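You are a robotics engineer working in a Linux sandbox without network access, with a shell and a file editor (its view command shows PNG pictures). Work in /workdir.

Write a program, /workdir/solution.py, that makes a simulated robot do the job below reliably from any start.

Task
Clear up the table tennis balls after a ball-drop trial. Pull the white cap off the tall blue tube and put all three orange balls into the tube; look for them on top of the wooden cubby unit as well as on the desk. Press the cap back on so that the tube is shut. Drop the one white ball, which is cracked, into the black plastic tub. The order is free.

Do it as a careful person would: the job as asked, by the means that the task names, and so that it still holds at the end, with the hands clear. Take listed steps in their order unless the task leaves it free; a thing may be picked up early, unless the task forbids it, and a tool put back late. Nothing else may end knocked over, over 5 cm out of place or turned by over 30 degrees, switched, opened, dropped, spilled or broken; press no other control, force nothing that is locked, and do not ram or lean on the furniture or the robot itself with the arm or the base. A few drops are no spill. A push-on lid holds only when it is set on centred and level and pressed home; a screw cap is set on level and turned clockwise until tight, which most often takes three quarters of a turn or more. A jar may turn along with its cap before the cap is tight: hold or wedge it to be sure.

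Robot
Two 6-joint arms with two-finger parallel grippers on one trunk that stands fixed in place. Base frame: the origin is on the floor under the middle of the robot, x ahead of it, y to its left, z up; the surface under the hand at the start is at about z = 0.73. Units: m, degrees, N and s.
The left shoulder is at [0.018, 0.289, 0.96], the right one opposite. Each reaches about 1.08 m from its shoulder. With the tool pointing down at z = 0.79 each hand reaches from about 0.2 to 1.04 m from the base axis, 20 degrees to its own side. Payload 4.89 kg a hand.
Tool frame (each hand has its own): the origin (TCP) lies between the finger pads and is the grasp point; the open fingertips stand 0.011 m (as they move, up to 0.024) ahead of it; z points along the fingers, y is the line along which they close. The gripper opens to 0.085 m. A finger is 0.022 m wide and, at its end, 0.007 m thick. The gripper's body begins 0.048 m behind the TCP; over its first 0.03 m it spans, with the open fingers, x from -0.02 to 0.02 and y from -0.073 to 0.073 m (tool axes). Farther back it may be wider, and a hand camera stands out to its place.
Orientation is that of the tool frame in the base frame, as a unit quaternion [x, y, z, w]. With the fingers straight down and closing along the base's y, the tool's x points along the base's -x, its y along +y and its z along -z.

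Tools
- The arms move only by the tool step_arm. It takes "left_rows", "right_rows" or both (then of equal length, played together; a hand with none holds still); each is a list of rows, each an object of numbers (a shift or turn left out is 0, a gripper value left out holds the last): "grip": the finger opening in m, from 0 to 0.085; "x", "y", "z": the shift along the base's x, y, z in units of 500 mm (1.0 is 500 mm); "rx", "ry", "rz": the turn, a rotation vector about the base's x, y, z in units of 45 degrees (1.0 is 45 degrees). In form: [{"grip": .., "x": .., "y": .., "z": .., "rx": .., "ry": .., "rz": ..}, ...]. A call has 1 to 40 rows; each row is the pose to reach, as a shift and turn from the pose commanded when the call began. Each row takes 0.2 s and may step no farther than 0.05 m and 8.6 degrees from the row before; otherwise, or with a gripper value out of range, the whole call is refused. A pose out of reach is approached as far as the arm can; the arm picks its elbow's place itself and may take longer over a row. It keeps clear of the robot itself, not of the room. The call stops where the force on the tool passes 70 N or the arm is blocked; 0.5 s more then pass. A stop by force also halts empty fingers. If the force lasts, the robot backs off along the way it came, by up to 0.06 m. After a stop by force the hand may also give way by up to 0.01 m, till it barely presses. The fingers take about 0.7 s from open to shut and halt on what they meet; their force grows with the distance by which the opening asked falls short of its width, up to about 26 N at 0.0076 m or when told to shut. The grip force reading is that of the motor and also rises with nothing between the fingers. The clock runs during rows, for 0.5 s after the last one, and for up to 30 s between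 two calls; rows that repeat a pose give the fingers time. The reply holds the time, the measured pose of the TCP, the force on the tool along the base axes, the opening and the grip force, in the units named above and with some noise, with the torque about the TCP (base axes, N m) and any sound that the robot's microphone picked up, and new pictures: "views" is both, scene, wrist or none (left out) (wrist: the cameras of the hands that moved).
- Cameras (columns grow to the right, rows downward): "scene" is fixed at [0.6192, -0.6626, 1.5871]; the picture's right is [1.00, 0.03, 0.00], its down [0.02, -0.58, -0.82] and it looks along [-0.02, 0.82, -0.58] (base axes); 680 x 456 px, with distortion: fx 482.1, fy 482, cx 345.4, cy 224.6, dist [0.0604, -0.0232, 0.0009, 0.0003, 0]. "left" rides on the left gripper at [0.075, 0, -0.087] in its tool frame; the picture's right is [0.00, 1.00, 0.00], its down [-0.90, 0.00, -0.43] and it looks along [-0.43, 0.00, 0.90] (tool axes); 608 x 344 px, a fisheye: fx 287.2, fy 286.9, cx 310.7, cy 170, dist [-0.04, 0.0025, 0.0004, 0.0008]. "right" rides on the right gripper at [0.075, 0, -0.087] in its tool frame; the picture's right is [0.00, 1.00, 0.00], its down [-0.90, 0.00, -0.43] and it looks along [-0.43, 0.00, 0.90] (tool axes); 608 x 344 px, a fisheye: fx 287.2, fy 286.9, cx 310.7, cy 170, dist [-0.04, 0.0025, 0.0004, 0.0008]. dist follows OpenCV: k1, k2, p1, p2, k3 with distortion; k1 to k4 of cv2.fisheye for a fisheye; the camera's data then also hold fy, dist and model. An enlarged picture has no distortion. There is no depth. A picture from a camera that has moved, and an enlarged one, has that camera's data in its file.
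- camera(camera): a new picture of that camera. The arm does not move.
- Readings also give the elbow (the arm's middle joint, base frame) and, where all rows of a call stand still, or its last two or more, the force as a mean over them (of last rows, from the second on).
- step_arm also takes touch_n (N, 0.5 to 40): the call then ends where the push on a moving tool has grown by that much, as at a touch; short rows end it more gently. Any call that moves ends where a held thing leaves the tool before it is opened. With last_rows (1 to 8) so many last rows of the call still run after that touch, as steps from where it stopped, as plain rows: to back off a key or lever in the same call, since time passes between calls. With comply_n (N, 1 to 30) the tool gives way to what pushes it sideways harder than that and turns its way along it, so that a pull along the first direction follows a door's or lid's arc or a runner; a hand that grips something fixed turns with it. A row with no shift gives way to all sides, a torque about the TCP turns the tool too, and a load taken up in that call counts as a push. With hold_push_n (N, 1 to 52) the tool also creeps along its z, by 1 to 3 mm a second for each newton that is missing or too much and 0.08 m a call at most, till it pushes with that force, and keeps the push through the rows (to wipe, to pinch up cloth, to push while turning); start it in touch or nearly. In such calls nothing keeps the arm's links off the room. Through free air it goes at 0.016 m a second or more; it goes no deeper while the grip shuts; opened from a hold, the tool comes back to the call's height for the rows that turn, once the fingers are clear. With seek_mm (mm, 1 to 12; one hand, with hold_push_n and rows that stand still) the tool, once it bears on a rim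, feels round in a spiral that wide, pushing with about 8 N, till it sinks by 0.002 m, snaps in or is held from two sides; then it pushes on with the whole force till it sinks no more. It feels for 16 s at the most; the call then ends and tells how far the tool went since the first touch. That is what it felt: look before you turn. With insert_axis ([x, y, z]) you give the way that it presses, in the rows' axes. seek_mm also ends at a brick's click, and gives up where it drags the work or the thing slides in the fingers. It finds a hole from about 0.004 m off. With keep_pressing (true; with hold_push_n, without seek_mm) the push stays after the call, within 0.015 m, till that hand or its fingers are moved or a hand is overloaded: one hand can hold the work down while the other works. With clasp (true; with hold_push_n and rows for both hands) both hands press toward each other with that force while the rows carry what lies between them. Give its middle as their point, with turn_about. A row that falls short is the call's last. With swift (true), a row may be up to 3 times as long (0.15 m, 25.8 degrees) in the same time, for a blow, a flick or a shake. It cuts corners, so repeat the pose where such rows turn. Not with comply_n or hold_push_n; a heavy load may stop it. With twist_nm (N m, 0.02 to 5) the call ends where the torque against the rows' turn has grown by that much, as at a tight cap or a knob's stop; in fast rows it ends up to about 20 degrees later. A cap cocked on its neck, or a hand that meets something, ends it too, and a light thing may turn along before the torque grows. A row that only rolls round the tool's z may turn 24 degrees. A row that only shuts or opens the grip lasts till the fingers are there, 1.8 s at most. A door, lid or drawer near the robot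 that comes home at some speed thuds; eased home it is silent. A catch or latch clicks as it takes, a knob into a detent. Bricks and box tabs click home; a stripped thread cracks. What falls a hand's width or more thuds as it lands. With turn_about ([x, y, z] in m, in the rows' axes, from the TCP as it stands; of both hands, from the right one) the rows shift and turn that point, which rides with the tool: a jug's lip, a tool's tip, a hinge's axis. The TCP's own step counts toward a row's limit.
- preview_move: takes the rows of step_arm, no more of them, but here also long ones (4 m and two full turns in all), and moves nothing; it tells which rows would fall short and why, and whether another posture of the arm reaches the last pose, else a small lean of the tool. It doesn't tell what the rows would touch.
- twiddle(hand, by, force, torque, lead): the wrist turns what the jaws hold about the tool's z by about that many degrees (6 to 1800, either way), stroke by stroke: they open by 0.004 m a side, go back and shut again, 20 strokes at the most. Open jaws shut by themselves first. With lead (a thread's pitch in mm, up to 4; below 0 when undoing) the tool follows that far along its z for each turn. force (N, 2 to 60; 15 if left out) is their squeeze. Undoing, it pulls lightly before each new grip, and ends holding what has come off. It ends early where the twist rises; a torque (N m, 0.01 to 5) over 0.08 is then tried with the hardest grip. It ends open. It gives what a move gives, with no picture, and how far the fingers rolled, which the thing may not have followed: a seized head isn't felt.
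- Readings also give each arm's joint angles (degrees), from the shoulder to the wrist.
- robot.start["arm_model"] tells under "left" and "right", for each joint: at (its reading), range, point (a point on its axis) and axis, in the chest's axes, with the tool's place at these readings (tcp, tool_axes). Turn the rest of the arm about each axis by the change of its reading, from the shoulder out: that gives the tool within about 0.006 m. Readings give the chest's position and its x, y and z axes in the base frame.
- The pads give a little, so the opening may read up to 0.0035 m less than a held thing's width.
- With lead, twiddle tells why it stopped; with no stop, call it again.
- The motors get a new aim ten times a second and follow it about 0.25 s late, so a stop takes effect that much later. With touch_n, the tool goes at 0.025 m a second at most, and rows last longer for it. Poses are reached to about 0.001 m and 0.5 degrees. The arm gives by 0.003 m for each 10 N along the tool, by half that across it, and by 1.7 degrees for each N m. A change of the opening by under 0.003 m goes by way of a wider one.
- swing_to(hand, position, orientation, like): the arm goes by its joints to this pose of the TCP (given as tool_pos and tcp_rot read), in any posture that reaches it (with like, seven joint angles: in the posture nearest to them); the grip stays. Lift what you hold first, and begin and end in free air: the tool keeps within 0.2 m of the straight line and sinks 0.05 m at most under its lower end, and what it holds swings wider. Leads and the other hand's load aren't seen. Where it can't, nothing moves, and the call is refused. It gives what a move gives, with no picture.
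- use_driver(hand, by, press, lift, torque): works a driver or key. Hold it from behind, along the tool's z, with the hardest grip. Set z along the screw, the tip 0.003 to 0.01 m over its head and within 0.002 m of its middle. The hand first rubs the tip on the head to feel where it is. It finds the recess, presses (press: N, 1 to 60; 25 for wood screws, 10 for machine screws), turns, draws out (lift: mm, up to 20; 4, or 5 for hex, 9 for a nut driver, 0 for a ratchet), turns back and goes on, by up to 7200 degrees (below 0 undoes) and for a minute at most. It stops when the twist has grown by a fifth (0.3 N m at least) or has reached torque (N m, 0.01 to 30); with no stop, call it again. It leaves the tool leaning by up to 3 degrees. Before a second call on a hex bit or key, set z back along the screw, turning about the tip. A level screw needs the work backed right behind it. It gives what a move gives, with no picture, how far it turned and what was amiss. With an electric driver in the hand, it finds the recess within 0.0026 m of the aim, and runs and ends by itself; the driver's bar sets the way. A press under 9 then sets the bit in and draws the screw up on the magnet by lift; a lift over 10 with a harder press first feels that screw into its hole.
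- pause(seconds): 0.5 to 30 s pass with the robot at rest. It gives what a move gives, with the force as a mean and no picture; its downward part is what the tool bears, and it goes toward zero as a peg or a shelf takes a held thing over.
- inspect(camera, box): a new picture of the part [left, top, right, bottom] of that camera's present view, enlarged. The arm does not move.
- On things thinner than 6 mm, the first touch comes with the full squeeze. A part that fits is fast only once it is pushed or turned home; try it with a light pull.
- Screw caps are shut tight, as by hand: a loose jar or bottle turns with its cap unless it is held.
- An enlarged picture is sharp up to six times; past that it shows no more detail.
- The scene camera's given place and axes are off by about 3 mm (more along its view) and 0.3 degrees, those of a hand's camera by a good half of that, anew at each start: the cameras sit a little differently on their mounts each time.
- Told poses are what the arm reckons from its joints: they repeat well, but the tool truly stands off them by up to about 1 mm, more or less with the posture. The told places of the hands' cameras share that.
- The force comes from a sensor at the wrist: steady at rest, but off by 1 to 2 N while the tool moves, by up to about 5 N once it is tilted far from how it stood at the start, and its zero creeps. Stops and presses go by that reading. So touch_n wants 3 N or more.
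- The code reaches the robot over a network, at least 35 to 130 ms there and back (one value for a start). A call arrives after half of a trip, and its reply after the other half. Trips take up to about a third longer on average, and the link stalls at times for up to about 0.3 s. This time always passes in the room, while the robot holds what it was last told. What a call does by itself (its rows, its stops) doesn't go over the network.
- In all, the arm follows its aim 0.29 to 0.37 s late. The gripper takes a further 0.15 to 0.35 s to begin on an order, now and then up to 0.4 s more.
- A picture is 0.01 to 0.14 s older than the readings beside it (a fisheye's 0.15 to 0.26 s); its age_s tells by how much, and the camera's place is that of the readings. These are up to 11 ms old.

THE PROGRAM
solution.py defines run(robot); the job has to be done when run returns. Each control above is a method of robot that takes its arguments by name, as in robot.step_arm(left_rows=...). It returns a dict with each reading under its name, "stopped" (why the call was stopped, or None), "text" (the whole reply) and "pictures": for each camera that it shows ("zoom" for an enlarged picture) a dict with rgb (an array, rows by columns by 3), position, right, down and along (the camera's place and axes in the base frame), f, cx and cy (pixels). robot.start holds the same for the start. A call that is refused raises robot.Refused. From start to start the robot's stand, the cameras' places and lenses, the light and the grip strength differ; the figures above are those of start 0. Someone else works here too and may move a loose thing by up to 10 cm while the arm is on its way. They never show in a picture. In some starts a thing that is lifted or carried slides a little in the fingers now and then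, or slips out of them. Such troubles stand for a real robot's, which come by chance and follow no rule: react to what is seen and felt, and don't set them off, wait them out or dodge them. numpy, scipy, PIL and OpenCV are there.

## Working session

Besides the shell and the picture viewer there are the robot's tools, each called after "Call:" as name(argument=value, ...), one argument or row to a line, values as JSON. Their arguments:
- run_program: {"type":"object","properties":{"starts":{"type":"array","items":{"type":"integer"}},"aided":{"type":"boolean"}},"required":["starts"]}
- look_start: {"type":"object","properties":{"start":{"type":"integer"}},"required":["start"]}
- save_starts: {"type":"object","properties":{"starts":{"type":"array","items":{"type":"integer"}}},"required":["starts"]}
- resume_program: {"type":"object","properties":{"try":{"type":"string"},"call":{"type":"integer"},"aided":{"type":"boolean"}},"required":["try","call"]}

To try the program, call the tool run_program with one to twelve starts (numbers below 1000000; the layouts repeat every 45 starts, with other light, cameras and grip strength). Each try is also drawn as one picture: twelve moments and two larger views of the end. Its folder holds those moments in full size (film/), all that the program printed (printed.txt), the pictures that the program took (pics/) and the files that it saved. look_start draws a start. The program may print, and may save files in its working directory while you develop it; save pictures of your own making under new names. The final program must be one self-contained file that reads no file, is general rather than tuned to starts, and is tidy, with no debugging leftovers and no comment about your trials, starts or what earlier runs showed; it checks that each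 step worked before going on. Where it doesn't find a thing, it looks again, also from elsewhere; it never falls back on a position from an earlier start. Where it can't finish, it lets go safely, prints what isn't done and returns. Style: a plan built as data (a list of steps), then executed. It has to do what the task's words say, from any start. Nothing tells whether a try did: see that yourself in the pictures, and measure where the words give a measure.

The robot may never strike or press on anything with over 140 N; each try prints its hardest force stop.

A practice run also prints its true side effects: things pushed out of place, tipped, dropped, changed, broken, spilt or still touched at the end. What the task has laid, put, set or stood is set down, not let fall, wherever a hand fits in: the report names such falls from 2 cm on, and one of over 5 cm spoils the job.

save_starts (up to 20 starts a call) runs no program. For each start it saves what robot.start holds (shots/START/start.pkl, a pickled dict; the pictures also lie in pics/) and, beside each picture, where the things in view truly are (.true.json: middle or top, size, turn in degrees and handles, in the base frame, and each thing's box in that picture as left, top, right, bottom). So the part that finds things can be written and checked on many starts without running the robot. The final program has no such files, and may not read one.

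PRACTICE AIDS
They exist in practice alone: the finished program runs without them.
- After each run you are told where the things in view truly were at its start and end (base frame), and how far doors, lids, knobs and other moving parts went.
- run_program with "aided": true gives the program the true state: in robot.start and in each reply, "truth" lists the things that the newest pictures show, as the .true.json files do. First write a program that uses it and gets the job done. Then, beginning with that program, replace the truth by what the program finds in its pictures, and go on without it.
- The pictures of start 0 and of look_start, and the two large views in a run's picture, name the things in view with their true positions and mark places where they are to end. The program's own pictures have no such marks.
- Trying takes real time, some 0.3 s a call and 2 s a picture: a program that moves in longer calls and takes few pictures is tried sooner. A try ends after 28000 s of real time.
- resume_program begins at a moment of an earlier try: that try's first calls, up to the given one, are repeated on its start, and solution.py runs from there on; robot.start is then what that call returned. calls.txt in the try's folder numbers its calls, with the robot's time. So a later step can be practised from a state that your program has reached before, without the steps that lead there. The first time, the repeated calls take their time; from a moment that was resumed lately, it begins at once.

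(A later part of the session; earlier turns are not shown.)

View /workdir/dev/v037.png

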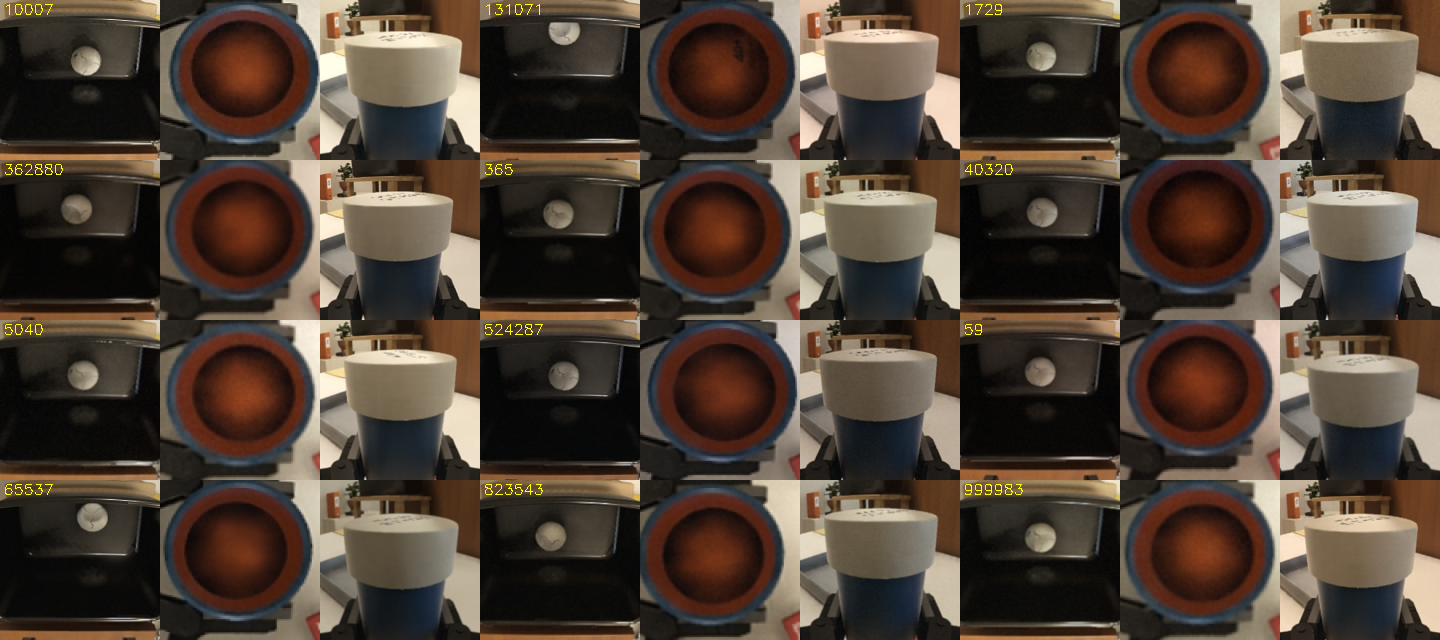

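View /workdir/runs/037_start5040/film.png

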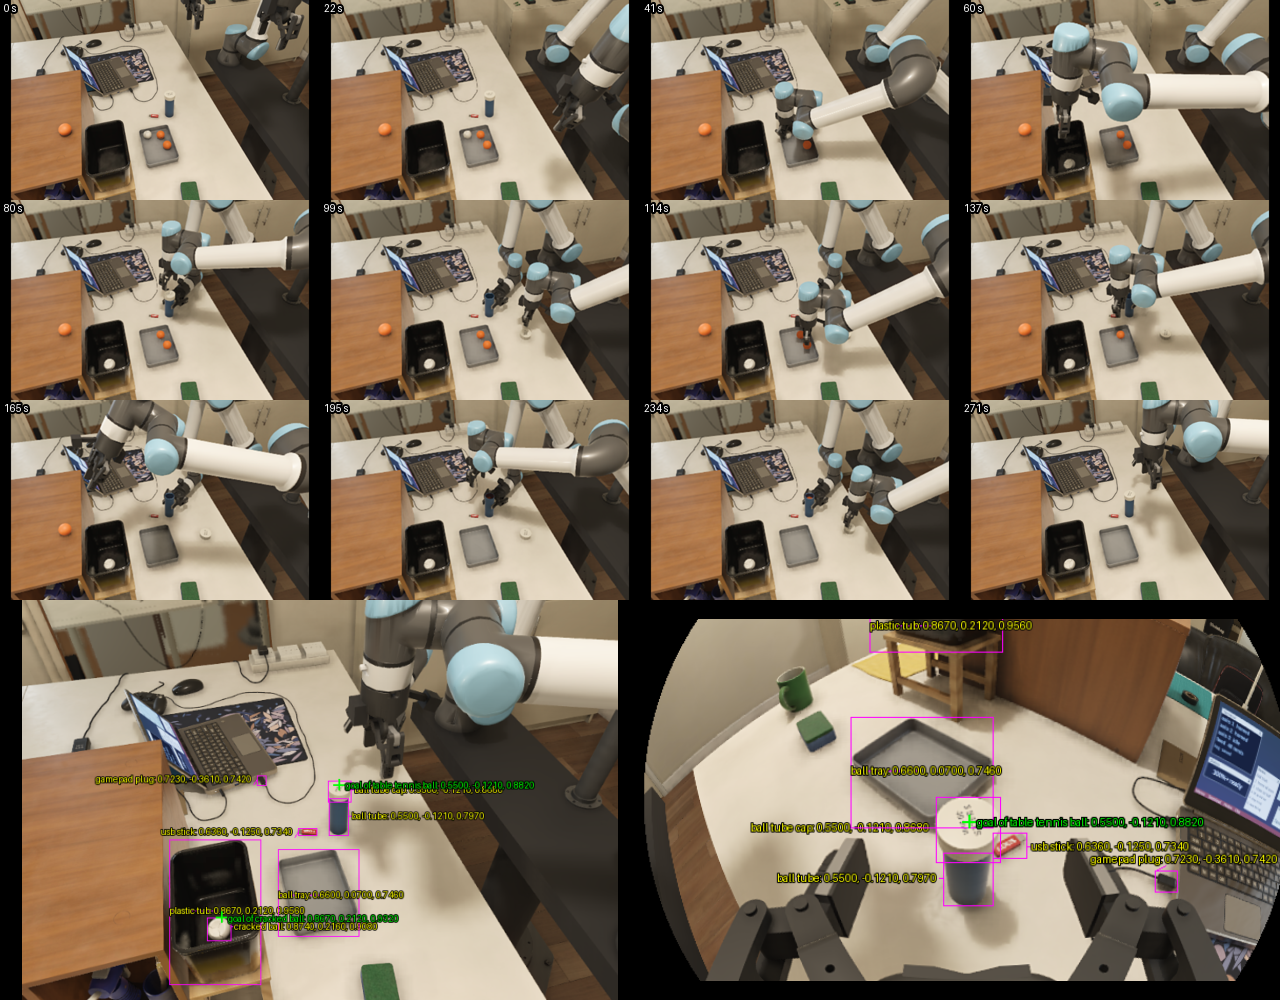

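```bash
cd /workdir && cmp solution.py dev/solution_037.py && echo same && wc -l solution.py && python3 -m py_compile solution.py && echo compiles && grep -nE "open\(|pickle|truth|imwrite|\.save\(|json|np\.load|imread" solution.py; grep -niE "start [0-9]|trial|earlier run|debug|TODO" solution.py; sed -n 1,60p solution.py
```

```text
same
1525 solution.py
compiles
1366:        if self.tube_is_open():
1374:    def tube_is_open(self):
1378:        if not self.held and not self.tube_is_open():
1383:        return not self.held and self.tube_is_open()
1432:        if not self.held and self.tube_is_open():
277:        def misses(trial):
279:                ((view.project(outline(trial, view.origin)).mean(-2) - edge[0]) * edge[1]).sum(-1)
"""Clear up the table tennis balls.

The left hand drops the cracked white ball into the tub. The right hand then holds
the tube from the side while the left pulls the cap off, stands it on the desk,
fetches the three orange balls and presses the cap back on. Every place is measured
in the pictures, and measured again from close by just before it is used.
"""
from copy import copy
from dataclasses import dataclass
from functools import partial
from typing import Callable

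import cv2
import numpy as np
from scipy import ndimage
from scipy.spatial.transform import Rotation


@dataclass
class Box:
    """An open box with round corners, measured inside its rim."""
    width: float
    length: float
    height: float
    corner: float

    def inset(self, points, rim):
        """How far inside its rim (x, y, z, turn) points lie; below zero outside it."""
        local = Rotation.from_euler("z", -rim[3]).apply(points - rim[:3])[..., :2]
        beyond = np.abs(local) - np.array([self.width, self.length]) / 2 + self.corner
        return self.corner - np.linalg.norm(np.maximum(beyond, 0), axis=-1) - np.minimum(beyond.max(-1), 0)


# Sizes of the things, in metres.
DESK_Z = 0.73
BALL_R = 0.020
TUBE_R, TUBE_H = 0.0245, 0.135
CAP_R, CAP_H = 0.028, 0.022
CAP_SEAT = 0.127                    # lower edge of the shut cap over the tube's foot
TRAY = Box(width=0.144, length=0.194, height=0.032, corner=0.02)
TUB = Box(width=0.128, length=0.196, height=0.136, corner=0.03)

OPEN = 0.085            # the fingers' full opening
TUBE_SQUEEZE = 0.040    # the opening asked for to hold the tube
TUBE_GRASP = 0.085      # how far over its foot it is held

# Heights at which the left hand passes over the tube, and over the tub and the cubby unit.
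LOW, HIGH = DESK_Z + 0.20, DESK_Z + 0.40

# Poses (position, heading, tilt) from which the left hand looks for things.
VIEWPOINTS = [((0.55, 0.10, 1.15), 0, 5), ((0.68, 0.12, 1.30), 0, 25), ((0.50, 0.35, 1.20), -25, 15),
              ((0.42, 0.12, 1.15), 0, 0), ((0.62, -0.10, 1.20), -10, 10)]

RIGHT_ASIDE = (0.36, -0.40, 1.25)    # where the right hand waits till it is needed
BESIDE_TUBE = (0.03, 0.22, 0.0)      # how far the left hand keeps off while the right one moves
CAMERA_MOUNT = (0.075, 0.0, -0.087)  # a hand's camera in its tool frame, nominally
BLUR_LOSS = 0.33                     # pixels by which blur shrinks a ball's radius
UP = np.array([0.0, 0.0, 1.0])
```

```bash
cd /workdir && tail -n 140 solution.py; ls runs | tail -n 14
```

```text
        """Leave the cap lying on the tube's rim, turn it over with the right hand and take it back."""
        right, hold = self.right, (self.right.pos, self.right.rot)
        self.let_go()
        self.travel(at_height(self.tube, HIGH) + BESIDE_TUBE, attitude(0))
        middle = self.tube + (TUBE_H + CAP_H / 2) * UP
        above, rot = middle + 0.08 * UP, attitude(self.heading, 78, camera_over=True)
        try:
            self.open_right_hand()
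            right.go(middle, rot, stride=0.01)
            right.grip(CAP_GRASP.squeeze)
            right.go(above, Rotation.from_rotvec(np.pi * level(self.heading)) * rot, via=[(above, rot)])
            right.go(middle + 0.015 * UP)
            right.feel(middle - 0.006 * UP, stride=0.002)
        finally:
            right.grip(OPEN)
            right.go(*hold, via=[(above, None), (above, rot)], stride=0.02)
            right.grip(TUBE_SQUEEZE)
        self.pull_cap()

    def centre_cap(self):
        """Hold the cap level and centred just over the tube, as the right camera sees it.

        Returns where the TCP will be with the cap home.
        """
        left, (seat, edge), rot = self.left, self.seat, self.over_tube()
        hover, ahead = 0.02 * UP, level(self.heading)
        self.travel(seat + hover + 0.01 * UP, rot)
        expected = edge + hover + 0.005 * UP
        for _ in range(6):
            view = self.right.look()
            view.hide_fingers(left.pos, left.rot, left.opening)
            seen = measure_cap_from_side(view, expected)
            if seen is None:
                break
            expected = edge + hover
            offset, lean = seen[0] - expected, seen[1]
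            offset += (left.pos - seat - offset) @ ahead * ahead    # the fingers centre it in depth
            leaning = np.linalg.norm(lean) > np.radians(3)
            if not leaning and np.linalg.norm(offset[:2]) < 0.0007 and abs(offset[2]) < 0.005:
                return left.pos - hover - offset[2] * UP
            rot = Rotation.from_rotvec(-lean * leaning) * rot
            left.go(left.pos - offset, rot)
        return at_height(left.pos, seat[2])

    def press_cap_on(self):
        left = self.left
        if not self.held and self.tube_is_open():
            self.pick("cap")
        elif not self.held:
            self.pull_cap()
        if self.on_side:
            self.set_down()
            raise Trouble("the cap stood on its side, and has been laid flat")
        home = self.centre_cap()
        left.heard = ""
        if left.feel(home - 0.004 * UP, stride=0.002) > 0.009:
            left.play([{}] * 4, hold_push_n=12, seek_mm=4)
        left.play([{}] * 8, hold_push_n=18)
        self.snapped = "snap" in left.heard
        if not self.snapped and left.pos[2] > home[2] + 0.005:
            self.turn_cap_over()
            raise Trouble("the cap only lay on the rim, and has been turned over")
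        if not self.snapped:
            left.go(home + 0.025 * UP, stride=0.005)
            raise Trouble("the cap did not snap on")
        self.let_go()
        left.go(at_height(home, LOW + 0.04))

    def tube_is_shut(self):
        """Whether the cap has snapped on, and sits level and as low as it sat at first."""
        if self.held or not self.snapped:
            return False
        seen = measure_cap_from_side(self.right.look(), self.seat[1])
        return (seen is not None and np.linalg.norm(seen[0] - self.seat[1]) < 0.003
                and np.linalg.norm(seen[1]) < np.radians(5))

    def stand_clear(self):
        self.travel(np.array(VIEWPOINTS[0][0]), attitude(0))

    def left_hand_is_clear(self):
        return not self.held and self.left.pos[2] > HIGH


# ---------------------------------------------------------------------------
# The plan
# ---------------------------------------------------------------------------

@dataclass
class Step:
    name: str
    action: Callable
    check: Callable         # whether the step's aim is reached
    needs: str = None       # a step that has to be done before
    tries: int = 4


PLAN = [
    Step("look over the desk and the cubby unit", Job.survey, Job.tube_and_tub_are_found, tries=2),
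    Step("drop the white ball into the tub", Job.drop_white_ball, Job.white_ball_is_in_tub, tries=6),
    Step("hold the tube", Job.hold_tube, Job.tube_is_held),
    Step("pull the cap off", Job.pull_cap, Job.tube_is_open, needs="hold the tube"),
    Step("stand the cap on the desk", Job.put_cap_aside, Job.cap_is_aside, needs="pull the cap off"),
    *[Step(f"put the {which} orange ball into the tube", Job.put_ball_in_tube,
           partial(Job.tube_holds, count=count), needs="stand the cap on the desk", tries=6)
      for count, which in enumerate(("first", "second", "third"), 1)],
    Step("press the cap back on", Job.press_cap_on, Job.tube_is_shut, needs="pull the cap off", tries=10),
    Step("take the left hand away", Job.stand_clear, Job.left_hand_is_clear, tries=2),
    Step("let go of the tube", Job.release_tube, Job.tube_stands_free, tries=2),
]
SET_DOWN = Step("set down what the hand still holds", Job.set_down, Job.hand_is_free, tries=3)


def attempt(job, part, purpose):
    """Run an action or a check. Returns its result, or None after trouble."""
    try:
        return part(job)
    except Trouble as trouble:
        print(f"Trying to {purpose}: {trouble}")
        job.take_stock()
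        return None


def carry_out(job, step):
    """Try a step till its check holds. Returns whether it is done."""
    for _ in range(step.tries):
        attempt(job, step.action, step.name)
        if attempt(job, step.check, step.name):
            return True
    return False


def run(robot):
    job, done = Job(robot), []
    for step in PLAN:
        if step.needs in (None, *done) and carry_out(job, step):
            done.append(step.name)
        elif job.held:
            carry_out(job, SET_DOWN)
    undone = [step.name for step in PLAN if step.name not in done]
    print("Not done: " + "; ".join(undone) if undone else "The job is done.")
035_start9876
036_start97531
037_start10007
037_start131071
037_start1729
037_start362880
037_start365
037_start40320
037_start5040
037_start524287
037_start59
037_start65537
037_start823543
037_start999983
```

Call:
run_program(
  starts=[271,1618,6174,8128,28657,46368,75025,196418,317811,514229,777001,832040],
  aided=false,
)

```text
start 271: the program ran to its end; ended at 261 s after 169 calls; force stops 0; side effects: none; picture: runs/038_start271/film.png
truly, at the start (base frame, m): ball tube middle [0.5, -0.07, 0.797], turned 180.0 degrees; table tennis ball middle [0.942, 0.18, 1.046], turned 44.0 degrees; table tennis ball middle [0.57, 0.135, 0.754], turned -15.0 degrees; table tennis ball middle [0.585, 0.07, 0.754], turned 179.0 degrees; cracked ball middle [0.646, 0.053, 0.751], turned -83.0 degrees; plastic tub middle [0.817, 0.262, 0.956], turned 180.0 degrees
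truly, at the end (base frame, m): ball tube middle [0.5, -0.07, 0.797], turned 180.0 degrees; plastic tub middle [0.817, 0.262, 0.956], turned 180.0 degrees; ball tube cap middle [0.5, -0.07, 0.868], turned -179.0 degrees; usb stick middle [0.586, -0.075, 0.734], turned -110.0 degrees; gamepad plug middle [0.673, -0.311, 0.742], turned 13.0 degrees; ball tray middle [0.61, 0.119, 0.746], turned 180.0 degrees; wooden riser middle [0.817, 0.262, 0.809], turned 180.0 degrees
truly, parts that move: glue gun power button slides from 0 (shut) to 2 (open) mm: -0 at the start, -0 to -0 on the way, -0 at the end; space bar slides from 0 (shut) to 1 (open) mm: -0 at the start, -0 to -0 on the way, -0 at the end
The job is done.

start 1618: the program ran to its end; ended at 246 s after 163 calls; force stops 0; side effects: none; picture: runs/038_start1618/film.png
truly, at the start (base frame, m): ball tube middle [0.5, -0.12, 0.797], turned -180.0 degrees; table tennis ball middle [0.942, 0.13, 1.046], turned 44.0 degrees; table tennis ball middle [0.57, 0.085, 0.754], turned -15.0 degrees; table tennis ball middle [0.585, 0.02, 0.754], turned 179.0 degrees; cracked ball middle [0.646, 0.003, 0.751], turned -83.0 degrees; plastic tub middle [0.817, 0.212, 0.956], turned -180.0 degrees
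truly, at the end (base frame, m): ball tube middle [0.5, -0.12, 0.797], turned -180.0 degrees; plastic tub middle [0.817, 0.212, 0.956], turned -180.0 degrees; ball tube cap middle [0.5, -0.12, 0.868], turned -180.0 degrees; usb stick middle [0.586, -0.125, 0.734], turned -110.0 degrees; gamepad plug middle [0.673, -0.361, 0.742], turned 13.0 degrees; ball tray middle [0.61, 0.07, 0.746], turned -180.0 degrees; wooden riser middle [0.817, 0.212, 0.809], turned -180.0 degrees
truly, parts that move: space bar slides from 0 (shut) to 1 (open) mm: -0 at the start, -0 to -0 on the way, -0 at the end
The job is done.

start 6174: the program ran to its end; ended at 243 s after 163 calls; force stops 0; side effects: none; picture: runs/038_start6174/film.png
truly, at the start (base frame, m): ball tube middle [0.55, -0.12, 0.797], turned 180.0 degrees; table tennis ball middle [0.992, 0.13, 1.046], turned 44.0 degrees; table tennis ball middle [0.62, 0.085, 0.754], turned -15.0 degrees; table tennis ball middle [0.635, 0.02, 0.754], turned 179.0 degrees; cracked ball middle [0.696, 0.003, 0.751], turned -83.0 degrees; plastic tub middle [0.867, 0.212, 0.956], turned 180.0 degrees; ball tube cap middle [0.55, -0.12, 0.868], turned 180.0 degrees
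truly, at the end (base frame, m): ball tube middle [0.55, -0.12, 0.797], turned -180.0 degrees; cracked ball middle [0.875, 0.21, 0.908], turned -33.0 degrees; plastic tub middle [0.867, 0.212, 0.956], turned 180.0 degrees; ball tube cap middle [0.55, -0.12, 0.868], turned -180.0 degrees; usb stick middle [0.636, -0.125, 0.734], turned -110.0 degrees; gamepad plug middle [0.723, -0.361, 0.742], turned 13.0 degrees; ball tray middle [0.66, 0.07, 0.746], turned 180.0 degrees
truly, parts that move: space bar slides from 0 (shut) to 1 (open) mm: -0 at the start, -0 to -0 on the way, -0 at the end
The job is done.

start 8128: the program ran to its end; ended at 241 s after 163 calls; force stops 0; side effects: none; picture: runs/038_start8128/film.png
truly, at the start (base frame, m): ball tube middle [0.5, -0.07, 0.797], turned 180.0 degrees; table tennis ball middle [0.942, 0.18, 1.046], turned 44.0 degrees; table tennis ball middle [0.57, 0.135, 0.754], turned -15.0 degrees; table tennis ball middle [0.585, 0.07, 0.754], turned 179.0 degrees; cracked ball middle [0.646, 0.053, 0.751], turned -83.0 degrees; plastic tub middle [0.817, 0.262, 0.956], turned 180.0 degrees
truly, at the end (base frame, m): ball tube middle [0.5, -0.07, 0.797], turned -180.0 degrees; plastic tub middle [0.817, 0.262, 0.956], turned 180.0 degrees; ball tube cap middle [0.5, -0.07, 0.868], turned -180.0 degrees; usb stick middle [0.586, -0.075, 0.734], turned -110.0 degrees; gamepad plug middle [0.673, -0.311, 0.742], turned 13.0 degrees; ball tray middle [0.61, 0.12, 0.746], turned 180.0 degrees; wooden riser middle [0.817, 0.262, 0.809], turned 180.0 degrees
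truly, parts that move: glue gun trigger slides from 0 (shut) to 7 (open) mm: -0 at the start, -0 to -0 on the way, -0 at the end; glue gun power button slides from 0 (shut) to 2 (open) mm: -0 at the start, -0 to -0 on the way, -0 at the end; space bar slides from 0 (shut) to 1 (open) mm: -0 at the start, -0 to -0 on the way, -0 at the end
The job is done.

start 28657: the program ran to its end; ended at 250 s after 163 calls; force stops 0; side effects: none; picture: runs/038_start28657/film.png
truly, at the start (base frame, m): ball tube middle [0.5, -0.12, 0.797], turned 180.0 degrees; table tennis ball middle [0.942, 0.13, 1.046], turned 44.0 degrees; table tennis ball middle [0.57, 0.085, 0.754], turned -15.0 degrees; table tennis ball middle [0.585, 0.02, 0.754], turned 179.0 degrees; cracked ball middle [0.646, 0.003, 0.751], turned -83.0 degrees; plastic tub middle [0.817, 0.212, 0.956], turned 180.0 degrees; ball tube cap middle [0.5, -0.12, 0.868], turned 180.0 degrees
truly, at the end (base frame, m): ball tube middle [0.5, -0.12, 0.797], turned -180.0 degrees; plastic tub middle [0.817, 0.212, 0.956], turned 180.0 degrees; ball tube cap middle [0.5, -0.12, 0.868], turned 180.0 degrees; usb stick middle [0.586, -0.125, 0.734], turned -110.0 degrees; gamepad plug middle [0.673, -0.361, 0.742], turned 13.0 degrees; ball tray middle [0.611, 0.07, 0.746], turned -180.0 degrees; wooden riser middle [0.817, 0.212, 0.809], turned 180.0 degrees
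truly, parts that move: glue gun trigger slides from 0 (shut) to 7 (open) mm: -0 at the start, -0 to -0 on the way, -0 at the end; glue gun power button slides from 0 (shut) to 2 (open) mm: -0 at the start, -0 to -0 on the way, -0 at the end; space bar slides from 0 (shut) to 1 (open) mm: -0 at the start, -0 to -0 on the way, -0 at the end
The job is done.

start 46368: the program ran to its end; ended at 244 s after 163 calls; force stops 0; side effects: none; picture: runs/038_start46368/film.png
truly, at the start (base frame, m): ball tube middle [0.55, -0.12, 0.797], turned -180.0 degrees; table tennis ball middle [0.992, 0.13, 1.046], turned 44.0 degrees; table tennis ball middle [0.62, 0.085, 0.754], turned -15.0 degrees; table tennis ball middle [0.635, 0.02, 0.754], turned 179.0 degrees; cracked ball middle [0.696, 0.003, 0.751], turned -83.0 degrees; plastic tub middle [0.867, 0.212, 0.956], turned -180.0 degrees; ball tube cap middle [0.55, -0.12, 0.868], turned -180.0 degrees
truly, at the end (base frame, m): ball tube middle [0.55, -0.12, 0.797], turned -180.0 degrees; cracked ball middle [0.876, 0.219, 0.908], turned -32.0 degrees; plastic tub middle [0.867, 0.212, 0.956], turned 180.0 degrees; ball tube cap middle [0.55, -0.12, 0.868], turned 180.0 degrees; usb stick middle [0.636, -0.125, 0.734], turned -110.0 degrees; gamepad plug middle [0.723, -0.361, 0.742], turned 13.0 degrees; ball tray middle [0.66, 0.07, 0.746], turned -180.0 degrees
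The job is done.

start 75025: the program ran to its end; ended at 248 s after 163 calls; force stops 0; side effects: none; picture: runs/038_start75025/film.png
truly, at the start (base frame, m): ball tube middle [0.5, -0.07, 0.797], turned -180.0 degrees; table tennis ball middle [0.942, 0.18, 1.046], turned 44.0 degrees; table tennis ball middle [0.57, 0.135, 0.754], turned -15.0 degrees; table tennis ball middle [0.585, 0.07, 0.754], turned 179.0 degrees; cracked ball middle [0.646, 0.053, 0.751], turned -83.0 degrees; plastic tub middle [0.817, 0.262, 0.956], turned -180.0 degrees; ball tube cap middle [0.5, -0.07, 0.868], turned -180.0 degrees
truly, at the end (base frame, m): ball tube middle [0.5, -0.071, 0.797], turned 180.0 degrees; cracked ball middle [0.814, 0.266, 0.909], turned -44.0 degrees; plastic tub middle [0.817, 0.262, 0.956], turned -180.0 degrees; ball tube cap middle [0.5, -0.071, 0.868], turned 180.0 degrees; usb stick middle [0.586, -0.075, 0.734], turned -110.0 degrees; gamepad plug middle [0.673, -0.311, 0.742], turned 13.0 degrees; ball tray middle [0.61, 0.12, 0.746], turned -180.0 degrees; wooden riser middle [0.817, 0.262, 0.809], turned -180.0 degrees
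truly, parts that move: space bar slides from 0 (shut) to 1 (open) mm: -0 at the start, -0 to -0 on the way, -0 at the end
The job is done.

start 196418: the program ran to its end; ended at 247 s after 163 calls; force stops 0; side effects: none; picture: runs/038_start196418/film.png
truly, at the start (base frame, m): ball tube middle [0.5, -0.12, 0.797], turned 180.0 degrees; table tennis ball middle [0.942, 0.13, 1.046], turned 44.0 degrees; table tennis ball middle [0.57, 0.085, 0.754], turned -15.0 degrees; table tennis ball middle [0.585, 0.02, 0.754], turned 179.0 degrees; cracked ball middle [0.646, 0.003, 0.751], turned -83.0 degrees; plastic tub middle [0.817, 0.212, 0.956], turned 180.0 degrees; ball tube cap middle [0.5, -0.12, 0.868], turned 180.0 degrees
truly, at the end (base frame, m): ball tube middle [0.5, -0.12, 0.797], turned -180.0 degrees; plastic tub middle [0.817, 0.212, 0.956], turned 180.0 degrees; ball tube cap middle [0.5, -0.12, 0.868], turned -180.0 degrees; usb stick middle [0.586, -0.125, 0.734], turned -110.0 degrees; gamepad plug middle [0.673, -0.361, 0.742], turned 13.0 degrees; ball tray middle [0.61, 0.07, 0.746], turned -180.0 degrees; wooden riser middle [0.817, 0.212, 0.809], turned 180.0 degrees
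truly, parts that move: space bar slides from 0 (shut) to 1 (open) mm: -0 at the start, -0 to -0 on the way, -0 at the end
The job is done.

start 317811: the program ran to its end; ended at 240 s after 163 calls; force stops 0; side effects: none; picture: runs/038_start317811/film.png
truly, at the start (base frame, m): ball tube middle [0.55, -0.12, 0.797], turned 180.0 degrees; table tennis ball middle [0.992, 0.13, 1.046], turned 44.0 degrees; table tennis ball middle [0.62, 0.085, 0.754], turned -15.0 degrees; table tennis ball middle [0.635, 0.02, 0.754], turned 179.0 degrees; cracked ball middle [0.696, 0.003, 0.751], turned -83.0 degrees; plastic tub middle [0.867, 0.212, 0.956], turned 180.0 degrees
truly, at the end (base frame, m): ball tube middle [0.55, -0.12, 0.797], turned 180.0 degrees; plastic tub middle [0.867, 0.212, 0.956], turned 180.0 degrees; ball tube cap middle [0.55, -0.12, 0.868], turned -178.0 degrees; usb stick middle [0.636, -0.125, 0.734], turned -110.0 degrees; gamepad plug middle [0.723, -0.361, 0.742], turned 13.0 degrees; ball tray middle [0.66, 0.07, 0.746], turned 180.0 degrees
truly, parts that move: space bar slides from 0 (shut) to 1 (open) mm: -0 at the start, -0 to -0 on the way, -0 at the end
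The job is done.

start 514229: the program ran to its end; ended at 282 s after 183 calls; force stops 0; side effects: none; picture: runs/038_start514229/film.png
truly, at the start (base frame, m): ball tube middle [0.5, -0.12, 0.797], turned -180.0 degrees; table tennis ball middle [0.942, 0.13, 1.046], turned 44.0 degrees; table tennis ball middle [0.57, 0.085, 0.754], turned -15.0 degrees; table tennis ball middle [0.585, 0.02, 0.754], turned 179.0 degrees; cracked ball middle [0.646, 0.003, 0.751], turned -83.0 degrees; plastic tub middle [0.817, 0.212, 0.956], turned -180.0 degrees; ball tube cap middle [0.5, -0.12, 0.868], turned -180.0 degrees
truly, at the end (base frame, m): ball tube middle [0.5, -0.12, 0.797], turned -180.0 degrees; cracked ball middle [0.795, 0.197, 0.91], turned -77.0 degrees; plastic tub middle [0.817, 0.212, 0.956], turned 180.0 degrees; ball tube cap middle [0.5, -0.12, 0.868], turned -180.0 degrees; usb stick middle [0.586, -0.125, 0.734], turned -110.0 degrees; gamepad plug middle [0.673, -0.361, 0.742], turned 13.0 degrees; ball tray middle [0.61, 0.07, 0.746], turned -180.0 degrees; wooden riser middle [0.817, 0.212, 0.809], turned 180.0 degrees
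truly, parts that move: glue gun trigger slides from 0 (shut) to 7 (open) mm: -0 at the start, -0 to -0 on the way, -0 at the end; space bar slides from 0 (shut) to 1 (open) mm: -0 at the start, -0 to -0 on the way, -0 at the end
Trying to drop the white ball into the tub: no white ball is to be seen
The job is done.

start 777001: the program ran to its end; ended at 246 s after 163 calls; force stops 0; side effects: none; picture: runs/038_start777001/film.png
truly, at the start (base frame, m): ball tube middle [0.5, -0.12, 0.797], turned 180.0 degrees; table tennis ball middle [0.942, 0.13, 1.046], turned 44.0 degrees; table tennis ball middle [0.57, 0.085, 0.754], turned -15.0 degrees; table tennis ball middle [0.585, 0.02, 0.754], turned 179.0 degrees; cracked ball middle [0.646, 0.003, 0.751], turned -83.0 degrees; plastic tub middle [0.817, 0.212, 0.956], turned 180.0 degrees; ball tube cap middle [0.5, -0.12, 0.868], turned 180.0 degrees
truly, at the end (base frame, m): ball tube middle [0.5, -0.12, 0.797], turned -180.0 degrees; plastic tub middle [0.817, 0.212, 0.956], turned 180.0 degrees; ball tube cap middle [0.5, -0.12, 0.868], turned -180.0 degrees; usb stick middle [0.586, -0.125, 0.734], turned -110.0 degrees; gamepad plug middle [0.673, -0.361, 0.742], turned 13.0 degrees; ball tray middle [0.61, 0.07, 0.746], turned -180.0 degrees; wooden riser middle [0.817, 0.212, 0.809], turned 180.0 degrees
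truly, parts that move: glue gun trigger slides from 0 (shut) to 7 (open) mm: -0 at the start, -0 to -0 on the way, -0 at the end; glue gun power button slides from 0 (shut) to 2 (open) mm: -0 at the start, -0 to -0 on the way, -0 at the end; space bar slides from 0 (shut) to 1 (open) mm: -0 at the start, -0 to -0 on the way, -0 at the end
The job is done.

start 832040: the program ran to its end; ended at 249 s after 166 calls; force stops 0; side effects: none; picture: runs/038_start832040/film.png
truly, at the start (base frame, m): ball tube middle [0.5, -0.12, 0.797], turned 180.0 degrees; table tennis ball middle [0.942, 0.13, 1.046], turned 44.0 degrees; table tennis ball middle [0.57, 0.085, 0.754], turned -15.0 degrees; table tennis ball middle [0.585, 0.02, 0.754], turned 179.0 degrees; cracked ball middle [0.646, 0.003, 0.751], turned -83.0 degrees; plastic tub middle [0.817, 0.212, 0.956], turned 180.0 degrees; ball tube cap middle [0.5, -0.12, 0.868], turned 180.0 degrees
truly, at the end (base frame, m): ball tube middle [0.5, -0.12, 0.797], turned -180.0 degrees; cracked ball middle [0.824, 0.212, 0.908], turned -31.0 degrees; plastic tub middle [0.817, 0.212, 0.956], turned 180.0 degrees; ball tube cap middle [0.5, -0.12, 0.868], turned -180.0 degrees; usb stick middle [0.586, -0.125, 0.734], turned -110.0 degrees; gamepad plug middle [0.673, -0.361, 0.742], turned 13.0 degrees; ball tray middle [0.611, 0.07, 0.746], turned -180.0 degrees; wooden riser middle [0.817, 0.212, 0.809], turned 180.0 degrees
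truly, parts that move: space bar slides from 0 (shut) to 1 (open) mm: -0 at the start, -0 to -0 on the way, -0 at the end
The job is done.
```

```bash
cd /workdir && python3 dev/verify.py 'runs/038_*' dev/v038.png; echo; cat runs/038_start514229/printed.txt; sed -n 1,50p runs/038_start514229/calls.txt | cut -c1-220; ls runs/038_start514229/pics | head -50
```

```text
Trying to drop the white ball into the tub: no white ball is to be seen
The job is done.
1 2.2 s step_arm
2 4.4 s step_arm
3 5.5 s pause
4 5.6 s camera
5 7.4 s step_arm
6 8.7 s pause
7 9.0 s camera
8 11.4 s step_arm
9 12.5 s pause
10 12.6 s camera
11 22.3 s step_arm
12 25.8 s step_arm
13 26.9 s pause
14 27.0 s camera
15 29.8 s step_arm
16 35.3 s step_arm
17 36.4 s pause
18 36.5 s camera
19 37.6 s step_arm
20 39.5 s step_arm
21 40.9 s step_arm
22 42.2 s step_arm
23 46.2 s step_arm
24 47.3 s pause
25 47.4 s camera
26 48.6 s step_arm
27 49.8 s pause
28 49.8 s camera
29 54.3 s step_arm
30 56.3 s step_arm
31 58.2 s step_arm
32 59.3 s pause
33 59.4 s camera
34 61.3 s step_arm
35 63.6 s step_arm
36 64.7 s pause
37 64.8 s camera
38 66.6 s step_arm
39 67.7 s pause
40 67.8 s camera
41 70.2 s step_arm
42 71.3 s pause
43 71.4 s camera
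44 73.6 s step_arm
45 74.8 s pause
46 74.8 s camera
47 77.4 s step_arm
48 78.5 s pause
49 78.6 s camera
50 78.7 s camera
000_left.json
000_left.png
000_right.json
000_right.png
000_scene.json
000_scene.png
005_left.json
005_left.png
008_left.json
008_left.png
012_left.json
012_left.png
017_left.json
017_left.png
023_left.json
023_left.png
032_left.json
032_left.png
035_left.json
035_left.png
042_left.json
042_left.png
047_left.json
047_left.png
050_left.json
050_left.png
054_left.json
054_left.png
057_left.json
057_left.png
061_left.json
061_left.png
062_scene.json
062_scene.png
067_left.json
067_left.png
071_left.json
071_left.png
075_right.json
075_right.png
078_right.json
078_right.png
082_right.json
082_right.png
087_left.json
087_left.png
089_right.json
089_right.png
095_right.json
095_right.png
```

View /workdir/runs/038_start514229/film.png

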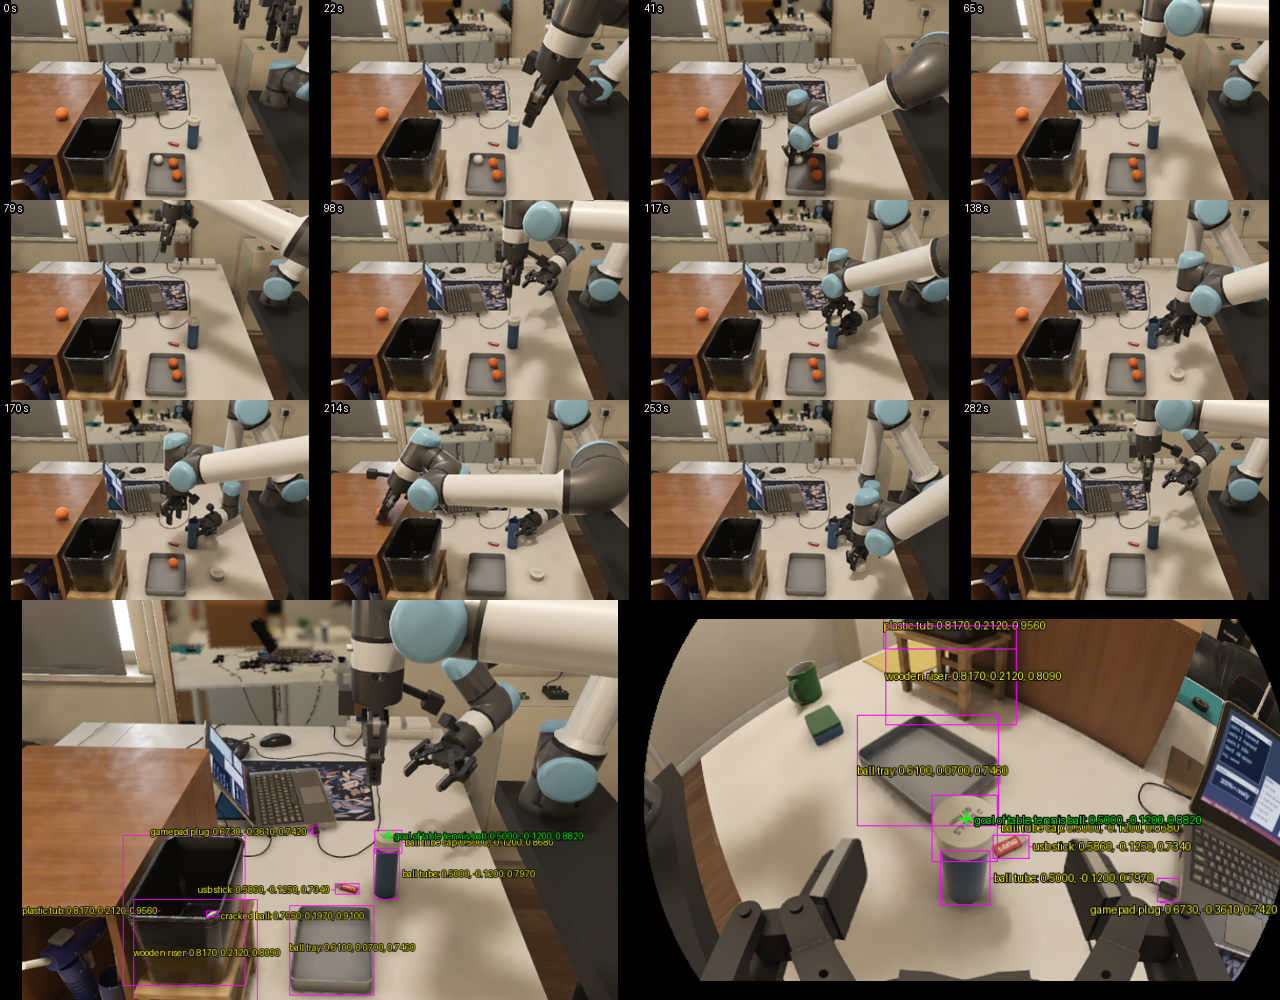

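```bash
cd /workdir && python3 - <<'E'
from PIL import Image, ImageDraw
d='runs/038_start514229/pics/'
names=['032_left','035_left','042_left','067_left']
ims=[Image.open(d+n+'.png').convert('RGB') for n in names]
W,H=ims[0].size
o=Image.new('RGB',(2*W,2*H))
for i,(n,im) in enumerate(zip(names,ims)):
    ImageDraw.Draw(im).text((60,5),n,fill=(255,255,0))
    o.paste(im,((i%2)*W,(i//2)*H))
o.save('dev/w514229.png')
E
grep -n "def white_ball_is_in_tub" -A32 solution.py; grep -n "def drop_white_ball" -A32 solution.py
```

```text
1260:    def white_ball_is_in_tub(self):
1261-        if self.held:
1262-            return False
1263-        view = self.look_into_tub()
1264-        floor = self.tub[:3] - (TUB.height - BALL_R - 0.004) * UP
1265-        return any(TUB.inset(ball.centre, self.tub) > 0
1266-                   for ball in balls_near(view, "white", floor, 0.09, 0.6))
1267-
1268-    # The tube
1269-
1270-    def approach(self, foot):
1271-        """A heading and a posture for the right hand, and its poses from above the tube to round it."""
1272-        for turn, posture in ((8, Arm.LEVEL_OUTWARD), (62, Arm.LEVEL_ACROSS), (72, Arm.LEVEL_ACROSS)):
1273-            heading = self.right.bearing(foot) + turn
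1274-            poses = [(foot - back * level(heading) + z * UP, attitude(heading, tilt, camera_over=True))
1275-                     for back, z, tilt in ((0.10, 0.255, 65), (0.085, 0.16, 90),
1276-                                           (0.075, TUBE_GRASP, 90), (0.0, TUBE_GRASP, 90))]
1277-            angles = [self.right.solve(*pose, posture, margin=4) for pose in poses]
1278-            if all(joints is not None and joints[5] * np.sign(posture[5]) > 15 for joints in angles):
1279-                return heading, posture, poses      # the wrist stays bent the same way throughout
1280-        raise Trouble("the right hand cannot reach the tube")
1281-
1282-    def sight_tube(self, view, near, leeway):
1283-        """Measure the tube afresh; it is trouble if it stands farther than `leeway` from a place."""
1284-        self.tube = find_tube([view], near)
1285-        self.leads["tube"] = [] if self.tube is None else [self.tube]
1286-        if self.tube is None or gap(self.tube, near) > leeway:
1287-            raise Trouble("the tube is not where it was seen")
1288-        return self.tube
1289-
1290-    def hold_tube(self):
1291-        right = self.right
1292-        self.release_tube()
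1245:    def drop_white_ball(self):
1246-        left = self.left
1247-        if not self.held:
1248-            self.pick("white ball")
1249-        self.look_into_tub()
1250-        heading = np.degrees(self.tub[3])
1251-        mouth = self.tub[:3] + 0.01 * level(heading)
1252-        left.go(mouth + 0.04 * UP, attitude(heading))
1253-        rim, on_edge = find_rim(left.look(), TUB, self.tub, 0.024, 0.012)
1254-        if on_edge < 0.35 or gap(rim, self.tub) > 0.015:
1255-            raise Trouble("the tub is not under the hand")
1256-        if left.feel(mouth - 0.05 * UP, stride=0.01) > 0.03:
1257-            raise Trouble("the hand does not go into the tub")
1258-        self.let_go()
1259-
1260-    def white_ball_is_in_tub(self):
1261-        if self.held:
1262-            return False
1263-        view = self.look_into_tub()
1264-        floor = self.tub[:3] - (TUB.height - BALL_R - 0.004) * UP
1265-        return any(TUB.inset(ball.centre, self.tub) > 0
1266-                   for ball in balls_near(view, "white", floor, 0.09, 0.6))
1267-
1268-    # The tube
1269-
1270-    def approach(self, foot):
1271-        """A heading and a posture for the right hand, and its poses from above the tube to round it."""
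1272-        for turn, posture in ((8, Arm.LEVEL_OUTWARD), (62, Arm.LEVEL_ACROSS), (72, Arm.LEVEL_ACROSS)):
1273-            heading = self.right.bearing(foot) + turn
1274-            poses = [(foot - back * level(heading) + z * UP, attitude(heading, tilt, camera_over=True))
1275-                     for back, z, tilt in ((0.10, 0.255, 65), (0.085, 0.16, 90),
1276-                                           (0.075, TUBE_GRASP, 90), (0.0, TUBE_GRASP, 90))]
1277-            angles = [self.right.solve(*pose, posture, margin=4) for pose in poses]
```

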